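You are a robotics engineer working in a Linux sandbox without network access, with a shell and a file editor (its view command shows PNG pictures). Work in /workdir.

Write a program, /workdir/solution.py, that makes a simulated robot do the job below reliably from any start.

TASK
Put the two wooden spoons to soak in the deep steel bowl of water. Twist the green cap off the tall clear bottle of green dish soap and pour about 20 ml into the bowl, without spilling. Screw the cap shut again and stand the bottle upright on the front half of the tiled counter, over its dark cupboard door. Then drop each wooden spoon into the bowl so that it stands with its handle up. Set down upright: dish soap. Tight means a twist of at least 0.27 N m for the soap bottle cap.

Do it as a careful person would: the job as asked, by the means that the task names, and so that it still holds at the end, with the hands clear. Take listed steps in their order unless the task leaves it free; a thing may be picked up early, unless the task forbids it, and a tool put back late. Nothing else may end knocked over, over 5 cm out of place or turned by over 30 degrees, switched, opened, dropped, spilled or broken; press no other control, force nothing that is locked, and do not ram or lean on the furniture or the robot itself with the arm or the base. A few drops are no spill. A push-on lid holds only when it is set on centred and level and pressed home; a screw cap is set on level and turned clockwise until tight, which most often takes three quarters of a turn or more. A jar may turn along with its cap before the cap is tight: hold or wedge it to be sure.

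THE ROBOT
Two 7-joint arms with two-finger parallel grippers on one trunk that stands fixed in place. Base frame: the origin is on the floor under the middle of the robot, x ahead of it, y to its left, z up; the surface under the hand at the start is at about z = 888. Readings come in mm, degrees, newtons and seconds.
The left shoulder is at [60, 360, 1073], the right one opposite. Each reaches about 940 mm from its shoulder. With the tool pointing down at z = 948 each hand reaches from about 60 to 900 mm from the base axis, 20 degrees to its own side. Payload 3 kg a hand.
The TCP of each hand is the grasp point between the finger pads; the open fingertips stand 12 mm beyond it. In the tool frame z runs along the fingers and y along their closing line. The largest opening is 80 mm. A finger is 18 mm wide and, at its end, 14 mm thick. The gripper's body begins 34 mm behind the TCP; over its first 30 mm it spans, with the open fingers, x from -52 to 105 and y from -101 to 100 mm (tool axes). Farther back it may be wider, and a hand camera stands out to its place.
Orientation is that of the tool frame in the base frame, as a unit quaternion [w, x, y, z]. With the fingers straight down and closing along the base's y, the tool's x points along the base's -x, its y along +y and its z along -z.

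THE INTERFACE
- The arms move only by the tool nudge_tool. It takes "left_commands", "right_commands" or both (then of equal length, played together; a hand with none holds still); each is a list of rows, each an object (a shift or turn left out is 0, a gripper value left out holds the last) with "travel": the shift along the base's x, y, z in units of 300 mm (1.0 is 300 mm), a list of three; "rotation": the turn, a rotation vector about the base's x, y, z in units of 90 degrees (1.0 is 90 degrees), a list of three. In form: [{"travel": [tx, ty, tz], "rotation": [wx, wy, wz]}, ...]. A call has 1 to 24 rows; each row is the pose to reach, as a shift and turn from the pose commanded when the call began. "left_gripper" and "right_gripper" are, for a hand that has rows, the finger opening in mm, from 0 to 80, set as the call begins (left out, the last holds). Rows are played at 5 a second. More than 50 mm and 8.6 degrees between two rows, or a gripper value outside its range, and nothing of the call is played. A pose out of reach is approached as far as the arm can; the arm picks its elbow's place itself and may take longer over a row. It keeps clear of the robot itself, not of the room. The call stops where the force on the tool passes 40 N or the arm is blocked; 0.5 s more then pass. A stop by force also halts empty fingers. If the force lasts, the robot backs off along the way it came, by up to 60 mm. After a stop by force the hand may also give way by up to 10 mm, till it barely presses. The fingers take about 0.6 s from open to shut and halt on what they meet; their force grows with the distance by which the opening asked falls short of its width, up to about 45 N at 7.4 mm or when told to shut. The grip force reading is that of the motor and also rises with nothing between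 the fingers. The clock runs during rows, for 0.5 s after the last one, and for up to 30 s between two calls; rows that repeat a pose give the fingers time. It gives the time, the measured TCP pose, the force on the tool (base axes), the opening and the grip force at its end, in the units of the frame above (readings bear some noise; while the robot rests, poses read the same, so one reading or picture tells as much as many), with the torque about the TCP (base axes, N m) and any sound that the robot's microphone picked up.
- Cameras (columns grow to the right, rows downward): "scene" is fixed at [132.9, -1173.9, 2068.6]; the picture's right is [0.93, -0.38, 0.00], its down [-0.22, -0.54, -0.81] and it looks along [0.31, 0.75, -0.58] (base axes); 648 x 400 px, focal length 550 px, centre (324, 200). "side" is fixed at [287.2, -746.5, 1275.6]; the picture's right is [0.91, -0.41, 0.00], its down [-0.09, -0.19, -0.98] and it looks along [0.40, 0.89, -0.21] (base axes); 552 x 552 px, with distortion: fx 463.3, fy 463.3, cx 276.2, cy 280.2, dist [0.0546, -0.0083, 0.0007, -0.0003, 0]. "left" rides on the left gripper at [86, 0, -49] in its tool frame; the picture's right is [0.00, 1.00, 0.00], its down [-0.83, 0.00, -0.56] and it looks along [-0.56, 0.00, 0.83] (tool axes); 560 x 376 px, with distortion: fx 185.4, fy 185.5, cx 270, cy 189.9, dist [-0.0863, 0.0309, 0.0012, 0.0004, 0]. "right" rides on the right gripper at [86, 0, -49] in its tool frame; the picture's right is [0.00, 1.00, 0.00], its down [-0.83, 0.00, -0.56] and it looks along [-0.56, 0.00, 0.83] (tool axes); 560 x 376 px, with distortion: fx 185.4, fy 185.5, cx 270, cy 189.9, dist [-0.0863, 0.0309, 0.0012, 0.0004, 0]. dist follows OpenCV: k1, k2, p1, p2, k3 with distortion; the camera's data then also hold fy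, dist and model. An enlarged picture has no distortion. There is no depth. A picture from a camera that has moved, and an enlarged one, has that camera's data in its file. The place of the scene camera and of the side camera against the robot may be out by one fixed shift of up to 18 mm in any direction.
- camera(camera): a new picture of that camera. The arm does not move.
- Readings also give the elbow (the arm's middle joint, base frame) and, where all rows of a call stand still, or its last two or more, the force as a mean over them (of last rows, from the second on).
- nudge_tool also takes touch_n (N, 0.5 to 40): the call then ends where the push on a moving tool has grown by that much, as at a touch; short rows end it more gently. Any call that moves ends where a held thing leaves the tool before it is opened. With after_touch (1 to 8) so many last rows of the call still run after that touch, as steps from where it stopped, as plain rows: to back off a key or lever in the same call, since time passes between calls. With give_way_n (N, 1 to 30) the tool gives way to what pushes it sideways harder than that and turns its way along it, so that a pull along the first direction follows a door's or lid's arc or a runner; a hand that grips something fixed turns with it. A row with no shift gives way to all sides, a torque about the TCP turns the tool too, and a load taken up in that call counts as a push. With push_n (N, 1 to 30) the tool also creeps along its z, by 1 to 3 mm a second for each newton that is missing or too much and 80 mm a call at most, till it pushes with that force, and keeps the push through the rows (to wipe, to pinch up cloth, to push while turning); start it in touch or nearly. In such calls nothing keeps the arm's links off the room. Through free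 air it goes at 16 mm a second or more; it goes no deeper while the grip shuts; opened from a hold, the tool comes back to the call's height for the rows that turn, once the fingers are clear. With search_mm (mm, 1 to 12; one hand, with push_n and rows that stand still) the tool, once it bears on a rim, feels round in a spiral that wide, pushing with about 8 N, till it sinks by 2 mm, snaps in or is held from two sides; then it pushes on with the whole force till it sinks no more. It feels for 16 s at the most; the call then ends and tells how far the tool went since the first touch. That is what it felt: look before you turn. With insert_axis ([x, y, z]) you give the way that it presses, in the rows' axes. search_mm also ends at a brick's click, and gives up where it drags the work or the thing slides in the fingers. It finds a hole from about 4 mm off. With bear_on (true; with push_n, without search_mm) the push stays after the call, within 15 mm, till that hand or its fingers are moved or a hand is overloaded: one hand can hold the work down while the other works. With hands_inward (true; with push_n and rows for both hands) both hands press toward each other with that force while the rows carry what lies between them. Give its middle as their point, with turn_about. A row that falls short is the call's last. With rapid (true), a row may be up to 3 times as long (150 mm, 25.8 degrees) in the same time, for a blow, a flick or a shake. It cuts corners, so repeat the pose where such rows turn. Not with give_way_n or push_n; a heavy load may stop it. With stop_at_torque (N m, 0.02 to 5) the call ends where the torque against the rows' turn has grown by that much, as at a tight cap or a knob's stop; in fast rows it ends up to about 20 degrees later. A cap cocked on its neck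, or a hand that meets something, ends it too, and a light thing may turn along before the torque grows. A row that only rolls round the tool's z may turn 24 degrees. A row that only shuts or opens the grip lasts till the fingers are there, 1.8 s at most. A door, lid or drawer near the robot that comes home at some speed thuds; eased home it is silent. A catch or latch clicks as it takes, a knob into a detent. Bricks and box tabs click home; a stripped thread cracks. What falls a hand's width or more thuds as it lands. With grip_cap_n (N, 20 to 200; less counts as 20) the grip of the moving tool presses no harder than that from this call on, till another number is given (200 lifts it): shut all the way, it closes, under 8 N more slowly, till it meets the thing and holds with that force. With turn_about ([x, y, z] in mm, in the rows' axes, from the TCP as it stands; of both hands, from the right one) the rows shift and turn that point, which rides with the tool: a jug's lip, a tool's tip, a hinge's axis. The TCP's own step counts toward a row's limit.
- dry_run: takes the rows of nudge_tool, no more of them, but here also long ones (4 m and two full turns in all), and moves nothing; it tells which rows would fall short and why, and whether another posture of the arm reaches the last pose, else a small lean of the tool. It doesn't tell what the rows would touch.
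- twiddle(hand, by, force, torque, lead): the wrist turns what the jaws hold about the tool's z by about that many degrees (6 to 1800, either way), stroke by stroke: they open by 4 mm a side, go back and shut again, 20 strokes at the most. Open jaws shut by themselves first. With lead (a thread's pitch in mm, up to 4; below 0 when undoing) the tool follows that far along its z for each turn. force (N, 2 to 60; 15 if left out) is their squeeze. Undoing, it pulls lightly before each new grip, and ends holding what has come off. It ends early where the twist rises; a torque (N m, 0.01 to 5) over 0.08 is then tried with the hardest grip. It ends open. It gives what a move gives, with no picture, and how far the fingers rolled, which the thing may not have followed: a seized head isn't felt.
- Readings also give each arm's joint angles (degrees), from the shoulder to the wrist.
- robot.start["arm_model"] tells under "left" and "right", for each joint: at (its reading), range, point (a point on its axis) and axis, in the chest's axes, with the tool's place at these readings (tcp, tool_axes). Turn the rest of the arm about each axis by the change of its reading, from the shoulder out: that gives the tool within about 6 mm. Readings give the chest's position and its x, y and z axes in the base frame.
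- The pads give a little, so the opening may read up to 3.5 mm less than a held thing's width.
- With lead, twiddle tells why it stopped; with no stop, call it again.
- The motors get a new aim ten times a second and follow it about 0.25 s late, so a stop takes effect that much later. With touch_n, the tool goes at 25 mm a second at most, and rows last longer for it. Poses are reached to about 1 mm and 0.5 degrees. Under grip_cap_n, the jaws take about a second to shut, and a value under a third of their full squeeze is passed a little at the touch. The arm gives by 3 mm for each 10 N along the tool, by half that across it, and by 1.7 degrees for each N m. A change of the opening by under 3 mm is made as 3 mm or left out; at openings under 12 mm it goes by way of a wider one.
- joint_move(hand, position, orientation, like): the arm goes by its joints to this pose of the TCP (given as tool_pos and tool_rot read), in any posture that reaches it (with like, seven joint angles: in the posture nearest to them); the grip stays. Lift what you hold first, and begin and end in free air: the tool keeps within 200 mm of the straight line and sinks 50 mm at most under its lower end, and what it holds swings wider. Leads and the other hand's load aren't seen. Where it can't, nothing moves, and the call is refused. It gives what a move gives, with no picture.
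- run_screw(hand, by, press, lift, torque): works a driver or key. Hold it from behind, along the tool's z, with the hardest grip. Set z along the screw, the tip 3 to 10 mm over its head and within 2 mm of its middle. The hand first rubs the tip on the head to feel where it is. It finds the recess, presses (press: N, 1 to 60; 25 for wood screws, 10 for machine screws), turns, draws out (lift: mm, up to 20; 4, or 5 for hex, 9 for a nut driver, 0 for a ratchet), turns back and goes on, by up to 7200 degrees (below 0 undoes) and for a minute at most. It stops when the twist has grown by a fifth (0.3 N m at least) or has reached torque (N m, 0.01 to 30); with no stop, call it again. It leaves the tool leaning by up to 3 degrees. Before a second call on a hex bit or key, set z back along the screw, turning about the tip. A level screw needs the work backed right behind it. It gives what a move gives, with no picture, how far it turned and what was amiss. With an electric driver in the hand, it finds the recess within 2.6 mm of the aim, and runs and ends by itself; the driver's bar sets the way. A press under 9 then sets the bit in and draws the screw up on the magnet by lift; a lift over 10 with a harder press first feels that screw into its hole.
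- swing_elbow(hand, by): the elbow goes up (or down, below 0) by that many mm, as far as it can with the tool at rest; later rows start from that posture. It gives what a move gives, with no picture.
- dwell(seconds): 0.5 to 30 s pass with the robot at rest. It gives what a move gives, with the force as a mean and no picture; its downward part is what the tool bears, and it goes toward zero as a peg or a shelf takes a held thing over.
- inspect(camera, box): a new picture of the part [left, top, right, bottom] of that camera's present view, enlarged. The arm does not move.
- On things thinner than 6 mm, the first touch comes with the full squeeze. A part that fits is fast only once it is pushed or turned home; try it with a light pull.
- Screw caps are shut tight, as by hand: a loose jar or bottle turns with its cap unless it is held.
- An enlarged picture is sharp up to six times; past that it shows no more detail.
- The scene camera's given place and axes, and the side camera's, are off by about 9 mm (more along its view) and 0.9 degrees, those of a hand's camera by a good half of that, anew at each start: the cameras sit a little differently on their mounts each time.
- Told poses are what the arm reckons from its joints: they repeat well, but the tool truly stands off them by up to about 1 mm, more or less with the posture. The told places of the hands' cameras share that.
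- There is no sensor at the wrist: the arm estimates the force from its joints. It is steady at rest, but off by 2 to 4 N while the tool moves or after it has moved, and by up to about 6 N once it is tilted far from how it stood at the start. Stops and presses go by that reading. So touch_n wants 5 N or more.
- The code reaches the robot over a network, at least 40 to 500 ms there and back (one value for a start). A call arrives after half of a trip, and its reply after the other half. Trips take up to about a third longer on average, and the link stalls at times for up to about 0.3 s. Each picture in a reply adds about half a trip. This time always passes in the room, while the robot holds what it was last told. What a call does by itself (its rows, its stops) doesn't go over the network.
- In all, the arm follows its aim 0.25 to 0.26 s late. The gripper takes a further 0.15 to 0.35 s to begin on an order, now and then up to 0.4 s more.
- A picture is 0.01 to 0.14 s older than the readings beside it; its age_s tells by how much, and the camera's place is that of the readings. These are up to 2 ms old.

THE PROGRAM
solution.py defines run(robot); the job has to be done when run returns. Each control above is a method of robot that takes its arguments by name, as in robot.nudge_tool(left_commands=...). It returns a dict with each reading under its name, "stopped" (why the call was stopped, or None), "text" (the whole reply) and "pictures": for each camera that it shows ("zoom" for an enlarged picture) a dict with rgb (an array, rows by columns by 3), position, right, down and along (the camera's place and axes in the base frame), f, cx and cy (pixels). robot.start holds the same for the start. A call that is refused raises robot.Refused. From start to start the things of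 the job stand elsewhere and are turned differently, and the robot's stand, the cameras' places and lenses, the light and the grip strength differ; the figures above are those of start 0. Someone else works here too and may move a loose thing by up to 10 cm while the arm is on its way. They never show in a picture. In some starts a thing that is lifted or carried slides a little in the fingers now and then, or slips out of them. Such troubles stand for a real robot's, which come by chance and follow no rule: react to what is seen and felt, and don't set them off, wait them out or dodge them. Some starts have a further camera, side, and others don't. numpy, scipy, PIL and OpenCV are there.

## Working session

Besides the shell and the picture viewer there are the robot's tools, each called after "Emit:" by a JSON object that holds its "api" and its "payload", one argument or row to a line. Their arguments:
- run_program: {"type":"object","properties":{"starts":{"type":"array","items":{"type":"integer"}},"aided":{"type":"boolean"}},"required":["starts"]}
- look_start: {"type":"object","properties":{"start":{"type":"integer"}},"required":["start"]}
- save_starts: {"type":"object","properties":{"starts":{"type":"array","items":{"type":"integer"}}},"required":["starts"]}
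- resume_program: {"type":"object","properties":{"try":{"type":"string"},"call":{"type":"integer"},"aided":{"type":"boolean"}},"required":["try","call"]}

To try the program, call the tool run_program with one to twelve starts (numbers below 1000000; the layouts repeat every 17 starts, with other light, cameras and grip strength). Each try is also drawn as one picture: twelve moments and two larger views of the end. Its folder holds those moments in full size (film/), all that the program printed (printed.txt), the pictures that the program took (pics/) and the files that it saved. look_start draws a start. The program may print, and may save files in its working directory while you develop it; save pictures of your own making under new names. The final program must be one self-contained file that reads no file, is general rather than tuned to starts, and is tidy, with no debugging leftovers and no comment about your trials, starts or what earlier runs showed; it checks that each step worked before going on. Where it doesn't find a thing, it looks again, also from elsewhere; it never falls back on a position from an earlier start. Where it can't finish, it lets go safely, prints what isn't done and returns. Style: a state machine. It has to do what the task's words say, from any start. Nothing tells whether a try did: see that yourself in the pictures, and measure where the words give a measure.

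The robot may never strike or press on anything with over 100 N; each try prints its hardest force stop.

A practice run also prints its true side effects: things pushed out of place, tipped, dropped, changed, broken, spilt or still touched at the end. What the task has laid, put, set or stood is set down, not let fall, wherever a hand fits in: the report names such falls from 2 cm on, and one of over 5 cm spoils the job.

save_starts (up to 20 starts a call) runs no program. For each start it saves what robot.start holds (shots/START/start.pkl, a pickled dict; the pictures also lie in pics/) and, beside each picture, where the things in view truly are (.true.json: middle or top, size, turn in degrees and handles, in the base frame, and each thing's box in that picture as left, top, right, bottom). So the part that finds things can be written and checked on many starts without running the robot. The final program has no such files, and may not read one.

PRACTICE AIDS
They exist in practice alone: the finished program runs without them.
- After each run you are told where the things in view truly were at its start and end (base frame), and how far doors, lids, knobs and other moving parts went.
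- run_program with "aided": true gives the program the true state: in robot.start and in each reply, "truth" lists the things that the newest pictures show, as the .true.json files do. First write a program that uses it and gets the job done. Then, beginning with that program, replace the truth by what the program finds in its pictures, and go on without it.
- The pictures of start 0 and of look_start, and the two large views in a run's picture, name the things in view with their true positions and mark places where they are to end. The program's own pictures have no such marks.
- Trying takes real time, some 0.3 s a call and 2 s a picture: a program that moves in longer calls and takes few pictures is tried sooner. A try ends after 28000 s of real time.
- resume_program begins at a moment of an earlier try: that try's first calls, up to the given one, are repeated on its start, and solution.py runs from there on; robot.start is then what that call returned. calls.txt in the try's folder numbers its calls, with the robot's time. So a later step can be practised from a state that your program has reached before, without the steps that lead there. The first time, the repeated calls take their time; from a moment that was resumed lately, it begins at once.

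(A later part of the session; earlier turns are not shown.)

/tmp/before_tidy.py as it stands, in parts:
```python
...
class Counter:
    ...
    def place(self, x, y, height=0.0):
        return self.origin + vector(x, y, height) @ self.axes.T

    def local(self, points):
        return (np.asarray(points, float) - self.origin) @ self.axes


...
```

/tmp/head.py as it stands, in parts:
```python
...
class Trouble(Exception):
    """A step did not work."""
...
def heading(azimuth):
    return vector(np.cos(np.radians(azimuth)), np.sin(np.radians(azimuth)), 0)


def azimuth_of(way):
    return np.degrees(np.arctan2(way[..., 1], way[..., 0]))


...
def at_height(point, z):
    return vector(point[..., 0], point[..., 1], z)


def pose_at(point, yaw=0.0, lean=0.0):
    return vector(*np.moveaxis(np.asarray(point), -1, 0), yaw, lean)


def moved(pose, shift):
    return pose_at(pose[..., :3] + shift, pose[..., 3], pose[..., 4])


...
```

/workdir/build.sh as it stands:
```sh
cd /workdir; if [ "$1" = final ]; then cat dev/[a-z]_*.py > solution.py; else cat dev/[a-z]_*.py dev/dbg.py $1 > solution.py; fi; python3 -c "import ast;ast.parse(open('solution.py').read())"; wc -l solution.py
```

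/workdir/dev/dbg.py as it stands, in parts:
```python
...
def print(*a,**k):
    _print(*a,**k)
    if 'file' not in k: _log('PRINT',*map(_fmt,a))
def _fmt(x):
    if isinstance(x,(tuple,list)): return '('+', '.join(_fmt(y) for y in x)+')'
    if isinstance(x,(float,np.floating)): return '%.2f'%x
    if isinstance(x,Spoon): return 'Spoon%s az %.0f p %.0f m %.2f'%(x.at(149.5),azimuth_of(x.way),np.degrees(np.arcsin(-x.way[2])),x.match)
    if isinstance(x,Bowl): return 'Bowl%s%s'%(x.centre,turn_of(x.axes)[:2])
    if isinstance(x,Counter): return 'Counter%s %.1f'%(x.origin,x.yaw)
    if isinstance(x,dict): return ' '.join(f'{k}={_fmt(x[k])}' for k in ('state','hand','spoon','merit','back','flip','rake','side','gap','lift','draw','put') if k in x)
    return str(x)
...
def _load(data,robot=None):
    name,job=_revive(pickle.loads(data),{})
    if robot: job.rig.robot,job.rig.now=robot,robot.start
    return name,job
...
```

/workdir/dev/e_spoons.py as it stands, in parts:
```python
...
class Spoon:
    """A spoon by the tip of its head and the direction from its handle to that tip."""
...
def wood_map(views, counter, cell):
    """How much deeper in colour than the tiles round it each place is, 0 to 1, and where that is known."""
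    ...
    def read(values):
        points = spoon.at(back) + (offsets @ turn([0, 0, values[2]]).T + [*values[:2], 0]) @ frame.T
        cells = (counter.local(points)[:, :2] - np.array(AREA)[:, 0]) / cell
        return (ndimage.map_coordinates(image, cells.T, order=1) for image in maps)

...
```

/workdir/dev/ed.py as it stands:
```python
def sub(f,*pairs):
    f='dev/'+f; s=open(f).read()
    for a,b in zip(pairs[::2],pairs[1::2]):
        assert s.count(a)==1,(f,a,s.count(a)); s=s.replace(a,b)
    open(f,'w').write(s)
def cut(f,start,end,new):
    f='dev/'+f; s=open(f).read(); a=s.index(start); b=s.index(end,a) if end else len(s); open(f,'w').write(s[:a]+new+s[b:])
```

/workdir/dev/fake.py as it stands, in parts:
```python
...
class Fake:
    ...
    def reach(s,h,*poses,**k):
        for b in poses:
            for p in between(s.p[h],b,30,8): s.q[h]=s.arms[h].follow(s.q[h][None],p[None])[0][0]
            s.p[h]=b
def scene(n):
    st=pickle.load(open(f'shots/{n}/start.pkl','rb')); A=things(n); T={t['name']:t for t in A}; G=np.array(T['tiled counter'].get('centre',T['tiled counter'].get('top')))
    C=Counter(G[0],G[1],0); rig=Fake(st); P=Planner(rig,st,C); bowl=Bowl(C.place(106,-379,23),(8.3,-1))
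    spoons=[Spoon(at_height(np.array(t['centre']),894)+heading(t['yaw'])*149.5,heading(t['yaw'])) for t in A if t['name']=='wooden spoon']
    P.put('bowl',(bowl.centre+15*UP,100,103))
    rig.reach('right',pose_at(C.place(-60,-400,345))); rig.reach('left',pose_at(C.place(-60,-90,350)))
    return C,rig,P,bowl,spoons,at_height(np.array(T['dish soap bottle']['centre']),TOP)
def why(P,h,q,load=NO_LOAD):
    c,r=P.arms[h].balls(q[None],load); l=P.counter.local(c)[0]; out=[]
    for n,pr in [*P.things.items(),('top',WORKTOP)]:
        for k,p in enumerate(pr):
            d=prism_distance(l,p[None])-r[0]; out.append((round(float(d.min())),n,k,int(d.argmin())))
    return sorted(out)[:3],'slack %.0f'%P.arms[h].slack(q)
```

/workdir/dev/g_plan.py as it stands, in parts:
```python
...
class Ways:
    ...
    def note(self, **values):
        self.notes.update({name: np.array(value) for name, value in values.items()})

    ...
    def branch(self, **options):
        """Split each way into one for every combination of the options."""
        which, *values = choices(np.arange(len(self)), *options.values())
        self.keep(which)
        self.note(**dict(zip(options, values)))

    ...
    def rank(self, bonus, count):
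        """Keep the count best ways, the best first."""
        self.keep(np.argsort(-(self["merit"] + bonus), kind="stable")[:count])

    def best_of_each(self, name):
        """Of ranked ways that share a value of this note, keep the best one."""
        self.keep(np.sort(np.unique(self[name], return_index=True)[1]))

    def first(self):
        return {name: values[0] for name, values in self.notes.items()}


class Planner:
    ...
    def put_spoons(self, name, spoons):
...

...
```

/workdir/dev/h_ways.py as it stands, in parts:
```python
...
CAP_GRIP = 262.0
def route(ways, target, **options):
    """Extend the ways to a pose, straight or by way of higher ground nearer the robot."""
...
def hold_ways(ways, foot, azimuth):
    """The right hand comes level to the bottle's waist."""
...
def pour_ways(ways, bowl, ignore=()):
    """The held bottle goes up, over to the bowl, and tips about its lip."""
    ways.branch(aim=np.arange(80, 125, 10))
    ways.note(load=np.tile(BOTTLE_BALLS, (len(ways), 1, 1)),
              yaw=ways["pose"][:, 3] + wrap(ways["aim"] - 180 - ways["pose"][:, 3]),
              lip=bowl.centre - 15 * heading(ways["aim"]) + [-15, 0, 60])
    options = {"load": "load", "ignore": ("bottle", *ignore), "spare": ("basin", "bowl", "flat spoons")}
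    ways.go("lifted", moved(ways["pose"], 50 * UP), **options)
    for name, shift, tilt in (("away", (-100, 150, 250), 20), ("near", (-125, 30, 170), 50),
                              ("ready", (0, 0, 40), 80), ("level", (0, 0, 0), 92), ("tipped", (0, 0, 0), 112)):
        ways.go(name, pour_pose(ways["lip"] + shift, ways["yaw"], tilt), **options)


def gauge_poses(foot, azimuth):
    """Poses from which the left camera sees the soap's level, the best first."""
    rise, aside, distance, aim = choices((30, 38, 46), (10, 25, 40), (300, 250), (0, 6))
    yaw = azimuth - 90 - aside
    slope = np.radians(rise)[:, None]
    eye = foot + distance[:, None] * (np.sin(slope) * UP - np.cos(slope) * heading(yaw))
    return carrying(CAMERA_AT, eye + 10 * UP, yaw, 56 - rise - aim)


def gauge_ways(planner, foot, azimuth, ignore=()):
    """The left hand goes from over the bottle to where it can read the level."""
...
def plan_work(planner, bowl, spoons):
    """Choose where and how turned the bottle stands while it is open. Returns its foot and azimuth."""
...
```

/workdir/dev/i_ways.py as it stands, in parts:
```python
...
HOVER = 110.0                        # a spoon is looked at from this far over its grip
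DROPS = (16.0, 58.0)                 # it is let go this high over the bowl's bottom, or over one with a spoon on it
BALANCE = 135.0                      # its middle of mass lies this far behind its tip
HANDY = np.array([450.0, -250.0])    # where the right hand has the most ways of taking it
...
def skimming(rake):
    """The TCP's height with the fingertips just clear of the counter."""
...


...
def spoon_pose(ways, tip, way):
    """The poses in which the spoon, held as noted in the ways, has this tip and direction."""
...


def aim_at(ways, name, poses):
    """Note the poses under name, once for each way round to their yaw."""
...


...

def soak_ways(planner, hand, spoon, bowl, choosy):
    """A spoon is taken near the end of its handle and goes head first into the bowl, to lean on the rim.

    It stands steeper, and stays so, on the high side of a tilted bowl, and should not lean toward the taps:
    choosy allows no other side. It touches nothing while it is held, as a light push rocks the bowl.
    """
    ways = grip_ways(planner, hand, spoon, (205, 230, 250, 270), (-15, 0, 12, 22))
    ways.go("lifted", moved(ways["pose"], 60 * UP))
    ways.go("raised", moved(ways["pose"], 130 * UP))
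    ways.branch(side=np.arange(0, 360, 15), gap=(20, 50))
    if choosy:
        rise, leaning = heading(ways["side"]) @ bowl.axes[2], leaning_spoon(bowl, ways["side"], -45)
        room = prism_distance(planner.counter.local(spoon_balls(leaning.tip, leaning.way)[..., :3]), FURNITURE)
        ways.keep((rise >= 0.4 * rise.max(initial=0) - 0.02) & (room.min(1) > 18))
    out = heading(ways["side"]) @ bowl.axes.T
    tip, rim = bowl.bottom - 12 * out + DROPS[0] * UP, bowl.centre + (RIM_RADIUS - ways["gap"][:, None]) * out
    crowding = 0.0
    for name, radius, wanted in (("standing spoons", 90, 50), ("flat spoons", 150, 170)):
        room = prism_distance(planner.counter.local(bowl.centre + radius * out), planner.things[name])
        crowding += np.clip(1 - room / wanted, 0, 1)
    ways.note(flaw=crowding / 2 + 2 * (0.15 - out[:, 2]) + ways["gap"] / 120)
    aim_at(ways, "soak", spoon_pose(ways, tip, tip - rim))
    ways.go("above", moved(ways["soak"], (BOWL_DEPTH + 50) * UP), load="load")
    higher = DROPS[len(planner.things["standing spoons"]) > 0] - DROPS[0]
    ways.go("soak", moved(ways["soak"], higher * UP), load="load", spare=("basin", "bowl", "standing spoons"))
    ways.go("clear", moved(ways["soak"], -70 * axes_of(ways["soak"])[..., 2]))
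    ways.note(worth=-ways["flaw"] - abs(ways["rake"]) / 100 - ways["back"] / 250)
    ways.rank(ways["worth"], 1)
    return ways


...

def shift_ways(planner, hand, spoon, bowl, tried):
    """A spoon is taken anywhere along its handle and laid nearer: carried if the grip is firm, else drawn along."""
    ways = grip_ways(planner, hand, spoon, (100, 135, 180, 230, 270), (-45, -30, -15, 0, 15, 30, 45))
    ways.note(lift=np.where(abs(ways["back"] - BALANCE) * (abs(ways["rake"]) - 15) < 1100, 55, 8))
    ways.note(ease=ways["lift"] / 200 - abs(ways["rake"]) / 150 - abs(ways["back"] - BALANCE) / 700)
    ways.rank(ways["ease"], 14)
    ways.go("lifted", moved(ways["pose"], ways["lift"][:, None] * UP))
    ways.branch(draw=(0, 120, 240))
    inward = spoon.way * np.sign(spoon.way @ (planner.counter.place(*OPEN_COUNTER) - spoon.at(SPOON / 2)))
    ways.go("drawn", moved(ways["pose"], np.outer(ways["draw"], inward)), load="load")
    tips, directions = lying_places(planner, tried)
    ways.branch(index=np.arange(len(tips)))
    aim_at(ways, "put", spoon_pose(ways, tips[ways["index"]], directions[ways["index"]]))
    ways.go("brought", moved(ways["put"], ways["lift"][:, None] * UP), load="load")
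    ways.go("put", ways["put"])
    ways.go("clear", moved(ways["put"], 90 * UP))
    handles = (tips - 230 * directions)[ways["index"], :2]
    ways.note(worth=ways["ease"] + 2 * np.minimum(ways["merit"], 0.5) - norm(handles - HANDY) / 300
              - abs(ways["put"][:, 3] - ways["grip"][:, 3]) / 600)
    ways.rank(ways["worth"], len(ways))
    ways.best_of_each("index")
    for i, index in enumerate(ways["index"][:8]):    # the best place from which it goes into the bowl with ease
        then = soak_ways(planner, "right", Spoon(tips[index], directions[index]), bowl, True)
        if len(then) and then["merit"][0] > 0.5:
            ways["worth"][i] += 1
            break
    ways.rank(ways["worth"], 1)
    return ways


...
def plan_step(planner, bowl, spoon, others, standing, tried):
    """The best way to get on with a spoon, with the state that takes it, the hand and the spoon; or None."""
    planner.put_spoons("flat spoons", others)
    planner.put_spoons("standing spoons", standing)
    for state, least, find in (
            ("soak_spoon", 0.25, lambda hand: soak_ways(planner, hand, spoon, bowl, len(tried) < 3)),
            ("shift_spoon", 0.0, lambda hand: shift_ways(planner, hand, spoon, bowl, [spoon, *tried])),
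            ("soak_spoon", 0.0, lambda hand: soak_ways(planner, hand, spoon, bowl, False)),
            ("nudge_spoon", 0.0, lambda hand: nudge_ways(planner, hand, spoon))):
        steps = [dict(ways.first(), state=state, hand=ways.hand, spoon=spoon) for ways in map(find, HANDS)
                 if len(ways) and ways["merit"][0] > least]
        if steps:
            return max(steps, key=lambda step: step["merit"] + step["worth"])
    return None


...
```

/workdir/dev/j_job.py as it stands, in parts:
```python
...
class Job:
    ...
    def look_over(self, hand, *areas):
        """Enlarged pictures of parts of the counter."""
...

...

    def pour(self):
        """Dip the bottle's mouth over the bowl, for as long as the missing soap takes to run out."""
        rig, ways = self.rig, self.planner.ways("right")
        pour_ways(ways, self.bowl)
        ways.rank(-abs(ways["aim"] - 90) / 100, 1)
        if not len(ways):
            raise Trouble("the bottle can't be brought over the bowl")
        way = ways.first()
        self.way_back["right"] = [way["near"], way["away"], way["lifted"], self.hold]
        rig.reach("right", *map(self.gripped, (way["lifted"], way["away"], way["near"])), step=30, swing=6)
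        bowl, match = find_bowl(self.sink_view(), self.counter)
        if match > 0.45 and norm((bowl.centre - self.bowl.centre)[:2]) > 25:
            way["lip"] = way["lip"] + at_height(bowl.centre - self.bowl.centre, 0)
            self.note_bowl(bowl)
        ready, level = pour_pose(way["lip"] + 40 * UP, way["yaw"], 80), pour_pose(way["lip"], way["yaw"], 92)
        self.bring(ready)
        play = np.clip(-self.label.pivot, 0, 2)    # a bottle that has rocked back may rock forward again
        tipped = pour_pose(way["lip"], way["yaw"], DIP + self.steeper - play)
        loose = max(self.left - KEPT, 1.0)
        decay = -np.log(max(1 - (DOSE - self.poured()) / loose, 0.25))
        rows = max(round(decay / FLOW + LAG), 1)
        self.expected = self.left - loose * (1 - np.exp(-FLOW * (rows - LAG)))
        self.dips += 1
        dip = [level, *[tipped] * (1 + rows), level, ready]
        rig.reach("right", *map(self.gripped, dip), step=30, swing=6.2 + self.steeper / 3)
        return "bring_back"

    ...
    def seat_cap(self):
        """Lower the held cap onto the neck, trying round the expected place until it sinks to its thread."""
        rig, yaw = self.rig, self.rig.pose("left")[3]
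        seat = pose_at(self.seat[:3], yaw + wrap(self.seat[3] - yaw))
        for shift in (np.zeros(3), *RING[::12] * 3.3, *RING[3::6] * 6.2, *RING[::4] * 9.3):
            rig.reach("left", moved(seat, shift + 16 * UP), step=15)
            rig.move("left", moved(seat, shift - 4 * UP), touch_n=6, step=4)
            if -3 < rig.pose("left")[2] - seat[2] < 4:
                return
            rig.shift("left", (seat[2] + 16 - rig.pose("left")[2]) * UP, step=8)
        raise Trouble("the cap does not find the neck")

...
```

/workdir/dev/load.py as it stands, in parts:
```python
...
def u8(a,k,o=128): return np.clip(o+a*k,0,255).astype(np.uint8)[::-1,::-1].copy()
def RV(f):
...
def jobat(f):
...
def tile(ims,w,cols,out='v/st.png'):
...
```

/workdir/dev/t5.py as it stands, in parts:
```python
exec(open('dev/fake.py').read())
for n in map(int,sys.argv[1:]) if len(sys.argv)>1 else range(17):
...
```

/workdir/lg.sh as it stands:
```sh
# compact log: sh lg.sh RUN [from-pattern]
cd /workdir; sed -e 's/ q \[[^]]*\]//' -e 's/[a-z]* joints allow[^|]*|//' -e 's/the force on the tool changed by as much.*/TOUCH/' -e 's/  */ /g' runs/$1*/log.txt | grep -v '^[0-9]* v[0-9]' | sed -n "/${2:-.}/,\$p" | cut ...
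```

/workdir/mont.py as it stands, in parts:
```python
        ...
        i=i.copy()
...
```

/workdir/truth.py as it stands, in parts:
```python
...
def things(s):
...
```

```bash
cd /workdir && python3 - <<'E'
exec(open('dev/ed.py').read())
sub('h_ways.py','''    eye = foot + distance[:, None] * (np.sin(slope) * UP - np.cos(slope) * heading(yaw))
''','''    distance = np.maximum(distance[:, None], 197 / np.cos(slope))    # nearer, the hand would brush the neck
    eye = foot + distance * (np.sin(slope) * UP - np.cos(slope) * heading(yaw))
''')
sub('i_ways.py','''DROPS = (16.0, 58.0)                 # it is let go this high over the bowl's bottom, or over one with a spoon on it
''','''DROP = 16.0                          # it is let go this high over the bowl's bottom,
DODGE = (30.0, 64.0)                 # and this much farther from the handle of one that stands there, and higher
''','''def soak_ways(planner, hand, spoon, bowl, choosy):''','''def soak_ways(planner, hand, spoon, bowl, standing, choosy):''',
'''12 * out + DROPS[0] * UP''','''12 * out + DROP * UP''',
'''    aim_at(ways, "soak", spoon_pose(ways, tip, tip - rim))
    ways.go("above", moved(ways["soak"], (BOWL_DEPTH + 50) * UP), load="load")
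    higher = DROPS[len(planner.things["standing spoons"]) > 0] - DROPS[0]
    ways.go("soak", moved(ways["soak"], higher * UP), load="load", spare=("basin", "bowl", "standing spoons"))
''','''    dodge = sum((DODGE[0] * heading(azimuth_of(other.way)) + DODGE[1] * UP for other in standing), np.zeros(3))
    aim_at(ways, "soak", moved(spoon_pose(ways, tip, tip - rim), dodge))
    ways.go("above", moved(ways["soak"], (BOWL_DEPTH + 50 - dodge[2]) * UP), load="load")
    ways.go("soak", ways["soak"], load="load", spare=("basin", "bowl", "standing spoons"))
''',
'''def shift_ways(planner, hand, spoon, bowl, tried):''','''def shift_ways(planner, hand, spoon, bowl, standing, tried):''',
'''Spoon(tips[index], directions[index]), bowl, True)''','''Spoon(tips[index], directions[index]), bowl, standing, True)''',
'''soak_ways(planner, hand, spoon, bowl, len(tried) < 3)''','''soak_ways(planner, hand, spoon, bowl, standing, len(tried) < 3)''',
'''shift_ways(planner, hand, spoon, bowl, [spoon, *tried])''','''shift_ways(planner, hand, spoon, bowl, standing, [spoon, *tried])''',
'''soak_ways(planner, hand, spoon, bowl, False)''','''soak_ways(planner, hand, spoon, bowl, standing, False)''')
sub('j_job.py','''    def pour(self):
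        """Dip the bottle's mouth over the bowl, for as long as the missing soap takes to run out."""
        rig, ways = self.rig, self.planner.ways("right")
        pour_ways(ways, self.bowl)
        ways.rank(-abs(ways["aim"] - 90) / 100, 1)
        if not len(ways):
            raise Trouble("the bottle can't be brought over the bowl")
        way = ways.first()
''','''    def way_to_bowl(self):
        """The held bottle's way over the bowl; the left hand rises out of it if need be."""
        for least in (0.3, 0.0):
            ways = self.planner.ways("right")
            pour_ways(ways, self.bowl)
            ways.rank(-abs(ways["aim"] - 90) / 100, 1)
            if len(ways) and ways["merit"][0] > least:
                return ways.first()
            self.rig.reach("left", self.gauge["aside"])
        raise Trouble("the bottle can't be brought over the bowl")

    def pour(self):
        """Dip the bottle's mouth over the bowl, for as long as the missing soap takes to run out."""
        rig, way = self.rig, self.way_to_bowl()
''','''        for shift in (np.zeros(3), *RING[::12] * 3.3, *RING[3::6] * 6.2, *RING[::4] * 9.3):
''','''        rings = [1.8 * ring * heading(np.arange(0, 360, 60 / ring)) for ring in range(1, 6)]
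        for shift in (np.zeros(3), *np.concatenate(rings)):
''')
E
cat > /tmp/p13.py <<'E'
exec(open('dev/fake.py').read())
for n in map(int,sys.argv[1:]):
    C,rig,P,bowl,spoons,B=scene(n); P.put_spoons('flat spoons',spoons); P.put("bottle", (B + 215 * UP, 215, 40), (B + 280 * UP, 70, 22)); foot,az=plan_work(P,bowl,spoons)
    P.put("bottle", (foot + 215 * UP, 215, 40), (foot + 280 * UP, 70, 22))
    rig.reach('left',pose_at(foot+(CAP_GRIP+75)*UP,-45))
    w=P.ways('right'); hold_ways(w,foot[None],[az]); h=w.first(); rig.reach('right',h['high'],h['before'],h['hold'])
    g=gauge_ways(P,foot,az,("bottle",)).first(); out=[]
    rig.reach('left',g['above'],g['aside'])
    for p in (g['gauge'],moved(g['gauge'],40*UP),g['aside']):
        rig.reach('left',p); w=P.ways('right'); pour_ways(w,bowl); w.rank(-abs(w["aim"] - 90) / 100, 1); out.append(('%.2f'%w['merit'][0],int(w['aim'][0])) if len(w) else None)
    print(n,C.origin[:2],C.local(foot)[:2],az,'index',g['index'],'merit %.2f'%g['merit'],'hold %.2f'%h['merit'],out)
E
python3 /tmp/p13.py 0 1 2 3 4 5 6 7 8 9 10 11 12 13 14 15 16 31014 52009
```

```text
0 [630. 200.] [30. 50.] 80 index 3 merit 0.89 hold 0.80 [('0.68', 100), ('1.00', 110), ('1.00', 110)]
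1 [630. 250.] [10. 70.] 80 index 3 merit 0.70 hold 0.66 [('0.68', 100), ('1.00', 110), ('1.00', 110)]
2 [680. 150.] [-10.  90.] 90 index 1 merit 0.64 hold 0.80 [('1.00', 100), ('1.00', 100), ('1.00', 100)]
3 [680. 250.] [-30.  50.] 80 index 3 merit 0.79 hold 0.80 [('0.68', 100), ('1.00', 100), ('1.00', 100)]
4 [730. 250.] [-70.  70.] 70 index 3 merit 1.00 hold 0.43 [('0.38', 90), ('0.38', 90), ('0.38', 90)]
5 [680. 200.] [-30.  70.] 70 index 2 merit 0.82 hold 0.73 [('0.91', 100), ('1.00', 100), ('1.00', 100)]
6 [430. 150.] [70. 50.] 80 index 25 merit 0.53 hold 0.72 [('0.60', 100), ('1.00', 110), ('1.00', 110)]
7 [630. 150.] [30. 50.] 80 index 3 merit 0.96 hold 0.80 [('0.59', 90), ('1.00', 100), ('1.00', 100)]
8 [680. 150.] [-10.  90.] 90 index 1 merit 0.64 hold 0.80 [('1.00', 100), ('1.00', 100), ('1.00', 100)]
9 [680. 200.] [-10.  90.] 90 index 2 merit 0.67 hold 0.80 [('0.91', 100), ('1.00', 100), ('1.00', 100)]
10 [630. 250.] [10. 70.] 90 index 3 merit 0.61 hold 0.56 [('0.68', 100), ('1.00', 110), ('1.00', 110)]
11 [730. 200.] [-50.  90.] 80 index 3 merit 1.00 hold 0.79 [('0.68', 90), ('0.73', 90), ('0.73', 90)]
12 [680. 250.] [-10.  70.] 80 index 3 merit 0.97 hold 0.76 [('0.68', 100), ('0.82', 100), ('0.82', 100)]
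13 [630. 200.] [30. 50.] 80 index 3 merit 0.89 hold 0.80 [('0.68', 100), ('0.98', 100), ('0.98', 100)]
14 [730. 150.] [-70.  90.] 90 index 3 merit 0.86 hold 0.80 [('0.68', 90), ('0.92', 90), ('0.92', 90)]
15 [680. 250.] [-10.  70.] 80 index 3 merit 0.97 hold 0.76 [('0.68', 100), ('0.82', 100), ('0.82', 100)]
16 [630. 200.] [-30.  90.] 70 index 4 merit 0.60 hold 0.64 [('0.72', 100), ('0.72', 100), ('0.72', 100)]
31014 [430. 150.] [70. 50.] 80 index 25 merit 0.52 hold 0.72 [('0.60', 100), ('1.00', 110), ('1.00', 110)]
52009 [430. 150.] [70. 50.] 80 index 25 merit 0.52 hold 0.72 [('0.60', 100), ('1.00', 110), ('1.00', 110)]
```

```bash
cd /workdir && sh build.sh
```

```text
1827 solution.py
```

Emit:
{"api": "run_program", "payload": {
  "starts": [31014,52009,52005,31015],
  "aided": true
}}

```text
start 31014: the program ran to its end; ended at 521 s after 271 calls; force stops 0; side effects: none; picture: runs/046_start31014/film.png
truly, at the start (base frame, mm): dish soap bottle middle [430.0, 162.0, 1019.0], turned 61.0 degrees; mixer bowl middle [538.0, -238.0, 835.0], turned -90.0 degrees; tiled counter top [430.0, 150.0, 888.0], turned -90.0 degrees; wooden spoon middle [365.0, -206.0, 896.0], turned -79.0 degrees; wooden spoon middle [783.0, -45.0, 896.0], turned -77.0 degrees; soap bottle cap middle [430.0, 162.0, 1148.0], turned 61.0 degrees; bottle cap middle [652.0, 268.0, 1118.0], turned -90.0 degrees; hand soap pump middle [804.0, 223.0, 1157.0], slid to -0.0 (shut 0.0, open 13.0); almond milk bottle middle [652.0, 268.0, 1000.0], turned -90.0 degrees; hand sink cold tap middle [679.0, -264.0, 947.0], turned to 0.0 degrees (shut 0.0, open 90.0); hand sink hot tap middle [679.0, -160.0, 947.0], turned to 0.0 degrees (shut 0.0, open 90.0)
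truly, at the end (base frame, mm): dish soap bottle middle [489.0, 204.0, 1019.0], turned 79.0 degrees; mixer bowl middle [535.0, -238.0, 835.0], turned -88.0 degrees; tiled counter top [430.0, 150.0, 888.0], turned -90.0 degrees; wooden spoon middle [543.0, -168.0, 889.0], turned -104.0 degrees; wooden spoon middle [565.0, -183.0, 893.0], turned -135.0 degrees; microwave timer dial middle [471.0, 606.0, 1397.0], turned to 0.0 degrees (shut 0.0, open 300.0); soap bottle cap middle [489.0, 204.0, 1148.0], turned 118.0 degrees; microwave power dial middle [471.0, 606.0, 1494.0], turned to 180.0 degrees (shut 0.0, open 180.0); bottle cap middle [652.0, 268.0, 1118.0], turned -90.0 degrees
truly, parts that move: hand soap pump slides from 0 (shut) to 13 (open) mm: -0 at the start, -0 to -0 on the way, -0 at the end; hand sink cold tap turns from 0 (shut) to 90 (open) degrees: 0 at the start, 0 to 0 on the way, 0 at the end; hand sink hot tap turns from 0 (shut) to 90 (open) degrees: 0 at the start, 0 to 0 on the way, -0 at the end; microwave timer dial turns from 0 (shut) to 300 (open) degrees: 0 at the start, 0 to 0 on the way, 0 at the end; microwave power dial turns from 0 (shut) to 180 (open) degrees: 180 at the start, 180 to 180 on the way, 180 at the end
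choose spoon: no hand can get at a spoon
Done, with 25 ml of soap.

start 52009: the program ran to its end; ended at 520 s after 265 calls; force stops 0; side effects: none; picture: runs/046_start52009/film.png
truly, at the start (base frame, mm): dish soap bottle middle [430.0, 162.0, 1019.0], turned 61.0 degrees; mixer bowl middle [538.0, -237.0, 835.0], turned -90.0 degrees; tiled counter top [430.0, 150.0, 888.0], turned -90.0 degrees; wooden spoon middle [365.0, -206.0, 896.0], turned -79.0 degrees; wooden spoon middle [783.0, -45.0, 896.0], turned -77.0 degrees; soap bottle cap middle [430.0, 162.0, 1148.0], turned 62.0 degrees; bottle cap middle [652.0, 268.0, 1118.0], turned -90.0 degrees; hand soap pump middle [804.0, 223.0, 1157.0], slid to -0.0 (shut 0.0, open 13.0); almond milk bottle middle [652.0, 268.0, 1000.0], turned -90.0 degrees; hand gel bottle middle [739.0, 164.0, 980.0], turned -50.0 degrees; hand soap bottle middle [805.0, 228.0, 1008.0], turned 170.0 degrees
truly, at the end (base frame, mm): dish soap bottle middle [491.0, 203.0, 1019.0], turned 76.0 degrees; mixer bowl middle [535.0, -238.0, 835.0], turned -87.0 degrees; tiled counter top [430.0, 150.0, 888.0], turned -90.0 degrees; wooden spoon middle [552.0, -171.0, 889.0], turned -116.0 degrees; wooden spoon middle [496.0, -174.0, 891.0], turned -64.0 degrees; microwave timer dial middle [470.0, 606.0, 1397.0], turned to 0.0 degrees (shut 0.0, open 300.0); soap bottle cap middle [491.0, 203.0, 1148.0], turned 115.0 degrees; bottle cap middle [652.0, 268.0, 1118.0], turned -90.0 degrees
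truly, parts that move: hand soap pump slides from 0 (shut) to 13 (open) mm: -0 at the start, -0 to -0 on the way, -0 at the end; hand sink cold tap turns from 0 (shut) to 90 (open) degrees: 0 at the start, 0 to 0 on the way, 0 at the end; hand sink hot tap turns from 0 (shut) to 90 (open) degrees: 0 at the start, 0 to 0 on the way, 0 at the end; microwave timer dial turns from 0 (shut) to 300 (open) degrees: 0 at the start, 0 to 0 on the way, 0 at the end
choose spoon: no hand can get at a spoon
choose spoon: no hand can get at a spoon
choose spoon: no hand can get at a spoon
soak spoon: the spoon is no longer where it lay
Done, with 18 ml of soap.

start 52005: the program ran to its end; ended at 387 s after 194 calls; force stops 0; side effects: none; picture: runs/046_start52005/film.png
truly, at the start (base frame, mm): dish soap bottle middle [662.0, 156.0, 1019.0], turned -174.0 degrees; mixer bowl middle [788.0, -238.0, 835.0], turned -90.0 degrees; tiled counter top [680.0, 150.0, 888.0], turned -90.0 degrees; wooden spoon middle [564.0, -214.0, 896.0], turned -90.0 degrees; wooden spoon middle [907.0, 56.0, 896.0], turned 175.0 degrees; soap bottle cap middle [662.0, 156.0, 1148.0], turned -174.0 degrees
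truly, at the end (base frame, mm): dish soap bottle middle [652.0, 243.0, 1019.0], turned 83.0 degrees; mixer bowl middle [785.0, -238.0, 835.0], turned -87.0 degrees; tiled counter top [680.0, 150.0, 888.0], turned -90.0 degrees; wooden spoon middle [809.0, -176.0, 889.0], turned -119.0 degrees; wooden spoon middle [760.0, -168.0, 893.0], turned -78.0 degrees; soap bottle cap middle [652.0, 243.0, 1148.0], turned 126.0 degrees
truly, parts that move: hand sink cold tap turns from 0 (shut) to 90 (open) degrees: 0 at the start, 0 to 0 on the way, 0 at the end; hand sink hot tap turns from 0 (shut) to 90 (open) degrees: 0 at the start, 0 to 0 on the way, 0 at the end; hand soap pump slides from 0 (shut) to 13 (open) mm: -0 at the start, -0 to -0 on the way, -0 at the end; microwave timer dial turns from 0 (shut) to 300 (open) degrees: 0 at the start, 0 to 0 on the way, 0 at the end
Done, with 19 ml of soap.

start 31015: the program ran to its end; ended at 461 s after 202 calls; force stops 0; side effects: none; picture: runs/046_start31015/film.png
truly, at the start (base frame, mm): dish soap bottle middle [642.0, 167.0, 1019.0], turned 137.0 degrees; mixer bowl middle [738.0, -237.0, 835.0], turned -90.0 degrees; tiled counter top [630.0, 150.0, 888.0], turned -90.0 degrees; wooden spoon middle [533.0, -175.0, 896.0], turned 70.0 degrees; wooden spoon middle [823.0, 0.0, 896.0], turned 178.0 degrees; soap bottle cap middle [642.0, 167.0, 1148.0], turned 137.0 degrees; bottle cap middle [821.0, 268.0, 1118.0], turned -90.0 degrees
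truly, at the end (base frame, mm): dish soap bottle middle [657.0, 203.0, 1019.0], turned 78.0 degrees; mixer bowl middle [735.0, -238.0, 835.0], turned -88.0 degrees; tiled counter top [630.0, 150.0, 888.0], turned -90.0 degrees; wooden spoon middle [757.0, -174.0, 889.0], turned -119.0 degrees; wooden spoon middle [682.0, -176.0, 894.0], turned -58.0 degrees; soap bottle cap middle [657.0, 203.0, 1148.0], turned 116.0 degrees; microwave timer dial middle [670.0, 607.0, 1397.0], turned to 0.0 degrees (shut 0.0, open 300.0); microwave power dial middle [670.0, 607.0, 1494.0], turned to 180.0 degrees (shut 0.0, open 180.0)
truly, parts that move: hand sink cold tap turns from 0 (shut) to 90 (open) degrees: 0 at the start, 0 to 0 on the way, 0 at the end; hand sink hot tap turns from 0 (shut) to 90 (open) degrees: 0 at the start, 0 to 0 on the way, 0 at the end; hand soap pump slides from 0 (shut) to 13 (open) mm: -0 at the start, -0 to -0 on the way, -0 at the end; microwave timer dial turns from 0 (shut) to 300 (open) degrees: 0 at the start, 0 to 0 on the way, 0 at the end; microwave power dial turns from 0 (shut) to 180 (open) degrees: 180 at the start, 180 to 180 on the way, 180 at the end
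Done, with 21 ml of soap.
```

```bash
cd /workdir; for s in 31014 52009; do echo "#### $s"; grep -E 'find_soap|label|PRINT|plan_spoons|find_spoons|===== (pour|nudge|shift|soak|choose)' runs/046_start$s/log.txt | cut -c1-230; done; sh lg.sh 046_start31015 'close_bottle' 150 | head -24
```

```text
#### 31014
    find_spoons (Spoon[ 362.1 -205.4  894. ] az -78 p -0 m 0.70, Spoon[778.1 -46.5 894. ] az -75 p -0 m 0.37) 3.8s
58 v058_r_label_view
    find_soap (61.05, -1.15, 0.27) 0.1s
    find_soap (60.42, -1.48, 0.24) 0.0s
    find_soap (60.56, -1.64, 0.24) 0.0s
===== pour 70
75 v075_r_label_view
    label ([ 0.3 -0.1  0. ], -0.07, 0.86) 0.2s
79 v079_r_label_view
    label ([-1.   0.1  0.6], 5.22, 0.88) 2.8s
81 v081_r_label_view
    label ([-1.1  0.2  0.7], 5.26, 0.87) 0.2s
83 v083_r_label_view
    label ([-0.9  0.2  0.4], 5.09, 0.87) 0.2s
87 v087_r_label_view
    find_soap (36.24, -0.22, 0.31) 0.0s
    find_soap (35.76, -0.06, 0.31) 0.1s
    find_soap (34.67, -0.43, 0.28) 0.0s
    find_spoons (Spoon[ 362.1 -205.2  894. ] az -79 p -0 m 0.71, Spoon[771.6 -41.9 894. ] az -78 p -0 m 0.44) 2.2s
===== choose_spoon 146
    plan_spoons state=soak_spoon hand=right spoon=Spoon[ 362.1 -205.2  894. ] az -79 p -0 m 0.71 merit=0.83 back=270 flip=1 rake=12 side=75 gap=20 15.2s
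===== soak_spoon 148
    find_spoons (Spoon[781.3 -42.2 894. ] az -77 p -0 m 0.44) 2.3s
===== choose_spoon 172
PRINT choose spoon: no hand can get at a spoon
    find_spoons (Spoon[777.2 -39.6 894. ] az -80 p -0 m 0.42) 2.2s
===== choose_spoon 185
    plan_spoons state=nudge_spoon hand=right spoon=Spoon[777.2 -39.6 894. ] az -80 p -0 m 0.42 merit=0.01 back=205 flip=1 rake=22 6.1s
===== nudge_spoon 187
    find_spoons (Spoon[726.3 -56.7 894. ] az 141 p -0 m 0.35) 2.1s
===== choose_spoon 206
    plan_spoons state=shift_spoon hand=left spoon=Spoon[726.3 -56.7 894. ] az 141 p -0 m 0.35 merit=0.28 back=100 flip=1 rake=0 lift=55 draw=120 put=[390.5  35.8 901.5 181.2   0. ] 4.7s
===== shift_spoon 208
    find_spoons (Spoon[449.1  37.2 894. ] az 2 p -0 m 0.75) 2.1s
===== choose_spoon 237
    plan_spoons state=soak_spoon hand=right spoon=Spoon[449.1  37.2 894. ] az 2 p -0 m 0.75 merit=0.46 back=205 flip=1 rake=0 side=45 gap=20 2.4s
===== soak_spoon 239
    find_spoons () 1.2s
PRINT Done, with 25 ml of soap.
#### 52009
    find_spoons (Spoon[ 363.3 -205.5  894. ] az -79 p -0 m 0.74, Spoon[776.7 -48.2 894. ] az -77 p -0 m 0.50) 2.4s
58 v058_r_label_view
    find_soap (60.26, -1.36, 0.24) 0.1s
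    find_soap (60.23, -1.65, 0.23) 0.0s
    find_soap (60.11, -1.58, 0.23) 0.0s
===== pour 70
75 v075_r_label_view
    label ([-3.4  0.4  1.9], -3.12, 0.72) 3.4s
77 v077_r_label_view
    label ([-3.1  0.3  1.8], -3.36, 0.73) 0.2s
81 v081_r_label_view
    label ([-3.1  0.2  1.7], -3.23, 0.77) 0.2s
83 v083_r_label_view
    label ([-2.7 -0.2  1.5], -3.39, 0.78) 0.2s
87 v087_r_label_view
    find_soap (42.64, -1.05, 0.28) 0.0s
    find_soap (42.95, -0.98, 0.27) 0.1s
    find_soap (42.65, -1.56, 0.26) 0.0s
    find_spoons (Spoon[ 362.9 -205.1  894. ] az -79 p -0 m 0.74, Spoon[775.9 -45.4 894. ] az -77 p -0 m 0.53) 1.6s
===== choose_spoon 134
    plan_spoons state=soak_spoon hand=right spoon=Spoon[ 362.9 -205.1  894. ] az -79 p -0 m 0.74 merit=0.92 back=270 flip=-1 rake=22 side=60 gap=20 16.6s
===== soak_spoon 136
    find_spoons (Spoon[774.  -47.2 894. ] az -77 p -0 m 0.49) 2.1s
===== choose_spoon 159
PRINT choose spoon: no hand can get at a spoon
    find_spoons (Spoon[778.1 -45.7 894. ] az -79 p -0 m 0.48) 2.3s
===== choose_spoon 172
PRINT choose spoon: no hand can get at a spoon
    find_spoons (Spoon[777.8 -48.8 894. ] az -76 p -0 m 0.51) 2.2s
===== choose_spoon 185
PRINT choose spoon: no hand can get at a spoon
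    find_spoons (Spoon[778.6 -43.3 894. ] az -78 p -0 m 0.56) 2.4s
===== choose_spoon 198
    plan_spoons state=nudge_spoon hand=right spoon=Spoon[778.6 -43.3 894. ] az -78 p -0 m 0.56 merit=0.07 back=205 flip=1 rake=22 7.0s
===== nudge_spoon 200
    find_spoons (Spoon[703.8 -39.3 894. ] az -41 p -0 m 0.47) 2.1s
===== choose_spoon 219
    plan_spoons state=soak_spoon hand=right spoon=Spoon[703.8 -39.3 894. ] az -41 p -0 m 0.47 merit=0.83 back=250 flip=-1 rake=0 side=45 gap=20 1.9s
===== soak_spoon 221
PRINT soak spoon: the spoon is no longer where it lay
    find_spoons (Spoon[723.3 -58.  894. ] az -42 p -0 m 0.58) 2.2s
===== choose_spoon 237
    plan_spoons state=soak_spoon hand=right spoon=Spoon[723.3 -58.  894. ] az -42 p -0 m 0.58 merit=0.52 back=205 flip=1 rake=0 side=105 gap=20 1.8s
===== soak_spoon 239
    find_spoons () 1.5s
PRINT Done, with 18 ml of soap.
===== close_bottle 85
86 t178 nudge l [ 654.8 202.5 1209.7 84.9 0.1] F [-2.2 -0.2 -0.8] w 30.7 
 truth ('le cap', ([655, 203, 1208], 30, 1))
87 t179 nudge l [ 653.8 201.8 1169.4 84.9 0.1] F [-0.4 -0.4 -1. ] w 30.7 
 truth ('le cap', ([654, 203, 1168], 30, 1))
88 t181 nudge l {'touch_n': 6} [ 653.8 201.1 1160.3 84.9 -0. ] F [-2. 0.8 0. ] w 30.7 stopped in row 5 (left hand): TOUCH
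 truth ('le cap', ([654, 202, 1159], 30, 1))
89 t183 nudge l [ 653.5 201.1 1168.8 84.9 -0. ] F [-0.8 0.8 -1.5] w 30.7 
 truth ('le cap', ([654, 202, 1167], 30, 1))
90 t184 nudge l [ 655.7 201.5 1169.6 84.9 -0. ] F [ 0.4 -1.5 0.4] w 30.7 
 truth ('le cap', ([656, 202, 1168], 30, 1))
91 t186 nudge l {'touch_n': 6} [ 655.1 200.8 1153.1 84.9 -0.2] F [ 0.6 -0.3 0. ] w 30.7 stopped in row 7 (left hand): TOUCH
 truth ('bottle', ([654, 201, 1019], 82, 0)) ('le cap', ([655, 201, 1151], 30, 0))
92 t204 twidd l {'by': 720, 'force': 45, 'torque': 0.6, 'lead': 3.3} [ 655.2 201.7 1149.9 218.3 -0.5] F [-0.9 1.3 -1.2] w 47.4 fingers rolled: 248.0 |
 truth ('bottle', ([654, 201, 1019], 80, 0)) ('le cap', ([654, 201, 1148], 117, 0))
93 t206 nudge l {'left_gripper': 53.4} [ 655.2 201.7 1149.9 218.3 -0.5] F [-0.9 1.2 -1.1] w 53.4 
94 t208 nudge l {'left_gripper': 70.0} [ 655.2 201.7 1149.9 218.3 -0.5] F [-1. 1.3 -1.3] w 70.4 
95 t210 nudge l [ 654.8 201.3 1220.1 218.3 -0.5] F [-0.2 -0.7 -1.8] w 70.4 
96 t211 nudge r {'right_gripper': 44.7} [653. 194.6 988.2 -98.3 -90. ] F [ 0.8 -1. 0.1] w 44.8 
 truth ('bottle', ([652, 201, 1019], 78, 0)) ('le cap', ([652, 201, 1148], 116, 0))
97 t213 nudge r {'right_gripper': 80.0} [653.1 194.6 988.1 -98.4 -90. ] F [ 1.4 -1. -0.5] w 79.7 
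 truth ('bottle', ([651, 201, 1019], 78, 0)) ('le cap', ([651, 201, 1148], 116, 0))
98 t216 nudge r [638.4 95.4 988. -98.3 -90. ] F [2.6 0.8 1.7] w 79.7 
===== stand_bottle 98
```

```bash
cd /workdir && python3 - <<'E'
import glob,re,numpy as np
for f in sorted(glob.glob('runs/03[0-4]*/log.txt')+glob.glob('runs/046*/log.txt')):
    ev=[]
    for l in open(f):
        if l.startswith('===== pour'): ev.append('P')
        elif l.startswith('===== bring_back'): ev.append('B')
        elif 'find_soap' in l:
            m=re.search(r'\(([\d.]+)',l); 
            if m: ev.append(float(m[1]))
        elif l.strip().startswith('label'):
            m=re.search(r'\], (-?[\d.]+),',l); ev.append('p'+'%.0f'%float(m[1]))
    out=[];vs=[]
    for e in ev+['']:
        if isinstance(e,float): vs.append(e)
        else:
            if vs: out.append('%.1f'%np.median(vs)); vs=[]
            if not out or out[-1]!=e: out.append(e.replace('p-0','p0'))
    if len(out)>3: print(f[5:-8],' '.join(out))
E
```

```text
030_start10 60.0 P p0 B p0 38.6 
030_start11 59.5 P p0 B p7 p6 p7 p0 31.2 
030_start12 60.4 P p0 B p0 39.1 
030_start15 59.0 P p-2 B p0 p0 p0 34.2 
030_start16 61.0 P p-2 B p-2 p0 40.1 
030_start5 60.1 P p0 B p0 p0 39.9 
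030_start6 59.3 P p-3 B p0 37.8 
030_start7 60.0 P p0 B p0 p0 38.7 
032_start1020 59.5 P p0 B p0 p0 41.5 
032_start1021 59.2 P p0 B p0 41.3 
032_start1022 58.5 P p0 B p0 p0 38.6 
032_start1023 59.0 P p0 B p0 p0 41.3 
032_start1025 59.3 P p0 B p0 p0 40.6 
032_start1026 61.3 P p0 B p0 p0 42.0 
032_start1027 59.8 P p0 B p0 p0 42.0 
032_start1028 59.0 P p0 B p0 p0 42.1 P p0 B p0 p0 41.6 P p-1 B p-1 p0 41.3 
032_start1029 59.1 P p0 B p0 42.3 P p0 B p0 p0 40.6 
032_start1030 58.8 P p0 B p0 p0 38.8 
034_start1024 59.0 P p0 B p0 p0 40.8 
034_start1031 59.9 P p0 B p0 41.9 
034_start1032 60.1 P p0 B p0 42.3 
034_start1033 60.2 P p0 B p1 43.3 P p2 B p2 42.7 
034_start1034 59.0 P p1 B p0 41.7 P p0 B p0 41.1 
034_start1035 60.1 P p0 B p0 p0 42.0 
034_start1036 60.6 P p0 B p0 41.3 
034_start2040 60.0 P p-1 B p-1 44.2 P p0 B p-3 p-2 41.9 
034_start2041 59.6 P p2 B p3 41.0 
034_start2042 58.7 P p0 B p0 36.8 
034_start2043 60.0 P p0 B p0 41.8 
034_start2045 58.7 P p0 B p0 p0 38.2 
046_start31014 60.6 P p0 B p5 35.8 
046_start31015 59.3 P p0 B p0 p0 38.3 
046_start52005 58.7 P p0 B p0 p1 39.8 
046_start52009 60.2 P p-3 B p-3 42.6 
```

```bash
cd /workdir && cat > /tmp/p14.py <<'E'
exec(open('dev/fake.py').read())
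state,job=_load(open('runs/046_start52009/state_159.pkl','rb').read())
P=job.planner; C=P.counter; print(C.origin,C.yaw,_fmt(job.spoons),_fmt(job.standing))
st=pickle.load(open('shots/52009/start.pkl','rb')); rig=Fake(st); P.rig=rig
for o in HANDS: rig.reach(o,pose_at([min(330,C.origin[0]-130), 400 if o == "left" else -450, 1300]))
spoon=job.spoons[0]; P.put_spoons('flat spoons',[])
for standing in (job.standing,[]):
  P.put_spoons('standing spoons',standing)
  for hand in HANDS:
    ways, push = P.ways(hand), np.cross(UP, spoon.way)
    push *= np.sign(push @ (C.place(*OPEN_COUNTER) - spoon.at(SPOON / 2)))
    ways.branch(back=(110, 150, 180, 205, 230, 255, 280), flip=(1, -1), rake=(0, 12, 22, 30,40,50), twist=(-40,-25,-12, 0,12, 25,40))
    ways.note(kind=np.arange(len(ways)))
    point = at_height(spoon.at(ways["back"]) - 24 * push, TOP + 1 + skimming(ways["rake"]))
    yaw = azimuth_of(push) + 90 * (1 + ways["flip"]) + ways["twist"]
    route(ways, pose_at(point + HOVER * UP, yaw, ways["flip"] * ways["rake"]))
    ways.best_of_each("kind"); ways.note(m1=ways['merit'],q1=ways['joints'])
    ways.go("grip", moved(ways["pose"], -HOVER * UP)); ways.note(m2=ways['merit'],q2=ways['joints'])
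    ways.go("drawn", moved(ways["pose"], 100 * push)); ways.note(m3=ways['merit'],q3=ways['joints'])
    ways.go("clear", moved(ways["pose"], 90 * UP))
    ways.rank(0,6); print(hand,len(standing))
    for i in range(len(ways)): print('  ',[int(ways[k][i]) for k in ('back','flip','rake','twist')],[round(float(ways[k][i]),2) for k in ('m1','m2','m3','merit')],why(P,hand,ways['q2'][i]))
E
python3 /tmp/p14.py
```

```text
[420.8 151.8 888. ] 0.7152151851555464 (Spoon[774.  -47.2 894. ] az -77 p -0 m 0.49) (Spoon[ 558.2 -158.1  898.7] az -106 p 64 m 0.50)
left 1
right 1
   [205, 1, 22, -40] [0.12, 0.12, 0.12, 0.12] ([(8, 'top', 0, 20), (10, 'furniture', 0, 16), (34, 'furniture', 8, 17)], 'slack 31')
   [205, -1, 50, -40] [0.06, 0.06, 0.06, 0.06] ([(8, 'furniture', 8, 9), (11, 'top', 0, 19), (15, 'furniture', 0, 20)], 'slack 42')
left 0
right 0
   [230, 1, 22, 12] [0.42, 0.42, 0.42, 0.42] ([(8, 'top', 0, 20), (19, 'furniture', 8, 16), (20, 'furniture', 0, 8)], 'slack 43')
   [205, 1, 22, -25] [0.27, 0.27, 0.27, 0.27] ([(8, 'top', 0, 20), (14, 'furniture', 0, 23), (26, 'furniture', 8, 17)], 'slack 38')
   [205, 1, 22, -12] [0.26, 0.26, 0.26, 0.26] ([(8, 'top', 0, 20), (14, 'furniture', 0, 23), (28, 'furniture', 8, 17)], 'slack 42')
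   [255, -1, 40, 25] [0.25, 0.25, 0.25, 0.25] ([(14, 'furniture', 0, 20), (14, 'top', 0, 18), (17, 'furniture', 8, 8)], 'slack 28')
   [205, -1, 50, -25] [0.24, 0.24, 0.24, 0.24] ([(11, 'top', 0, 19), (13, 'furniture', 0, 20), (14, 'furniture', 8, 9)], 'slack 50')
   [205, -1, 50, -12] [0.23, 0.23, 0.23, 0.23] ([(11, 'top', 0, 18), (13, 'furniture', 0, 20), (27, 'furniture', 8, 8)], 'slack 47')
```

```bash
cd /workdir && for d in 032_start1028 034_start2040 030_start5; do grep -hE '^(DIP|FLOW)' runs/$d/solution.py; grep -h -A4 'loose = max' runs/$d/solution.py | head -5; done; python3 - <<'E'
exec(open('dev/load.py').read())
d='runs/046_start31014'
fs=[f for f in sorted(glob.glob(d+'/v*look_over.pkl')) if 196<int(f.split('/v')[1][:3])<=206]; print(fs)
job=jobat(fs[0]); views=[RV(f) for f in fs]
wood,known=wood_map(views,job.counter,1.25)
tile([v.rgb[...,::-1] for v in views]+[u8(wood*known+known*0.2,200,0)],450,3)
E
```

```text
DIP, KEPT = 110.0, 19.0              # the bottle's tilt in a dip, and the soap that stays in it at that tilt
FLOW, FLOW_PER_ROW = 0.07, 0.11      # the rest decays by this in the dip itself, and for each row that it is held
        loose = max(self.left - KEPT, 1.0)
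        decay = -np.log(max(1 - (DOSE - self.poured()) / loose, 0.25))
        rows = max(int((decay - FLOW) / FLOW_PER_ROW + 0.3), 0)
        self.expected = self.left - loose * (1 - np.exp(-FLOW - FLOW_PER_ROW * rows))
        self.dips += 1
DIP, KEPT = 110.0, 19.0              # the bottle's tilt in a dip, and the soap that stays in it at that tilt
FLOW, FLOW_PER_ROW = 0.07, 0.11      # the rest decays by this in the dip itself, and for each row that it is held
        loose = max(self.left - KEPT, 1.0)
        decay = -np.log(max(1 - (DOSE - self.poured()) / loose, 0.25))
        rows = max(int((decay - FLOW) / FLOW_PER_ROW + 0.3), 0)
        self.expected = self.left - loose * (1 - np.exp(-FLOW - FLOW_PER_ROW * rows))
        self.dips += 1
DIP, KEPT = 110.0, 19.0              # the bottle's tilt in a dip, and the soap that stays in it at that tilt
FLOW, FLOW_PER_ROW = 0.07, 0.1       # the rest decays by this in the dip itself, and for each row that it is held
        loose = max(self.left - KEPT, 1.0)
        decay = -np.log(max(1 - (DOSE - self.poured()) / loose, 0.25))
        rows = max(int((decay - FLOW) / FLOW_PER_ROW + 0.3), 0)
        self.expected = self.left - loose * (1 - np.exp(-FLOW - FLOW_PER_ROW * rows))
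        self.dips += 1
['runs/046_start31014/v203_l_look_over.pkl', 'runs/046_start31014/v204_l_look_over.pkl', 'runs/046_start31014/v205_r_look_over.pkl', 'runs/046_start31014/v206_r_look_over.pkl']
```

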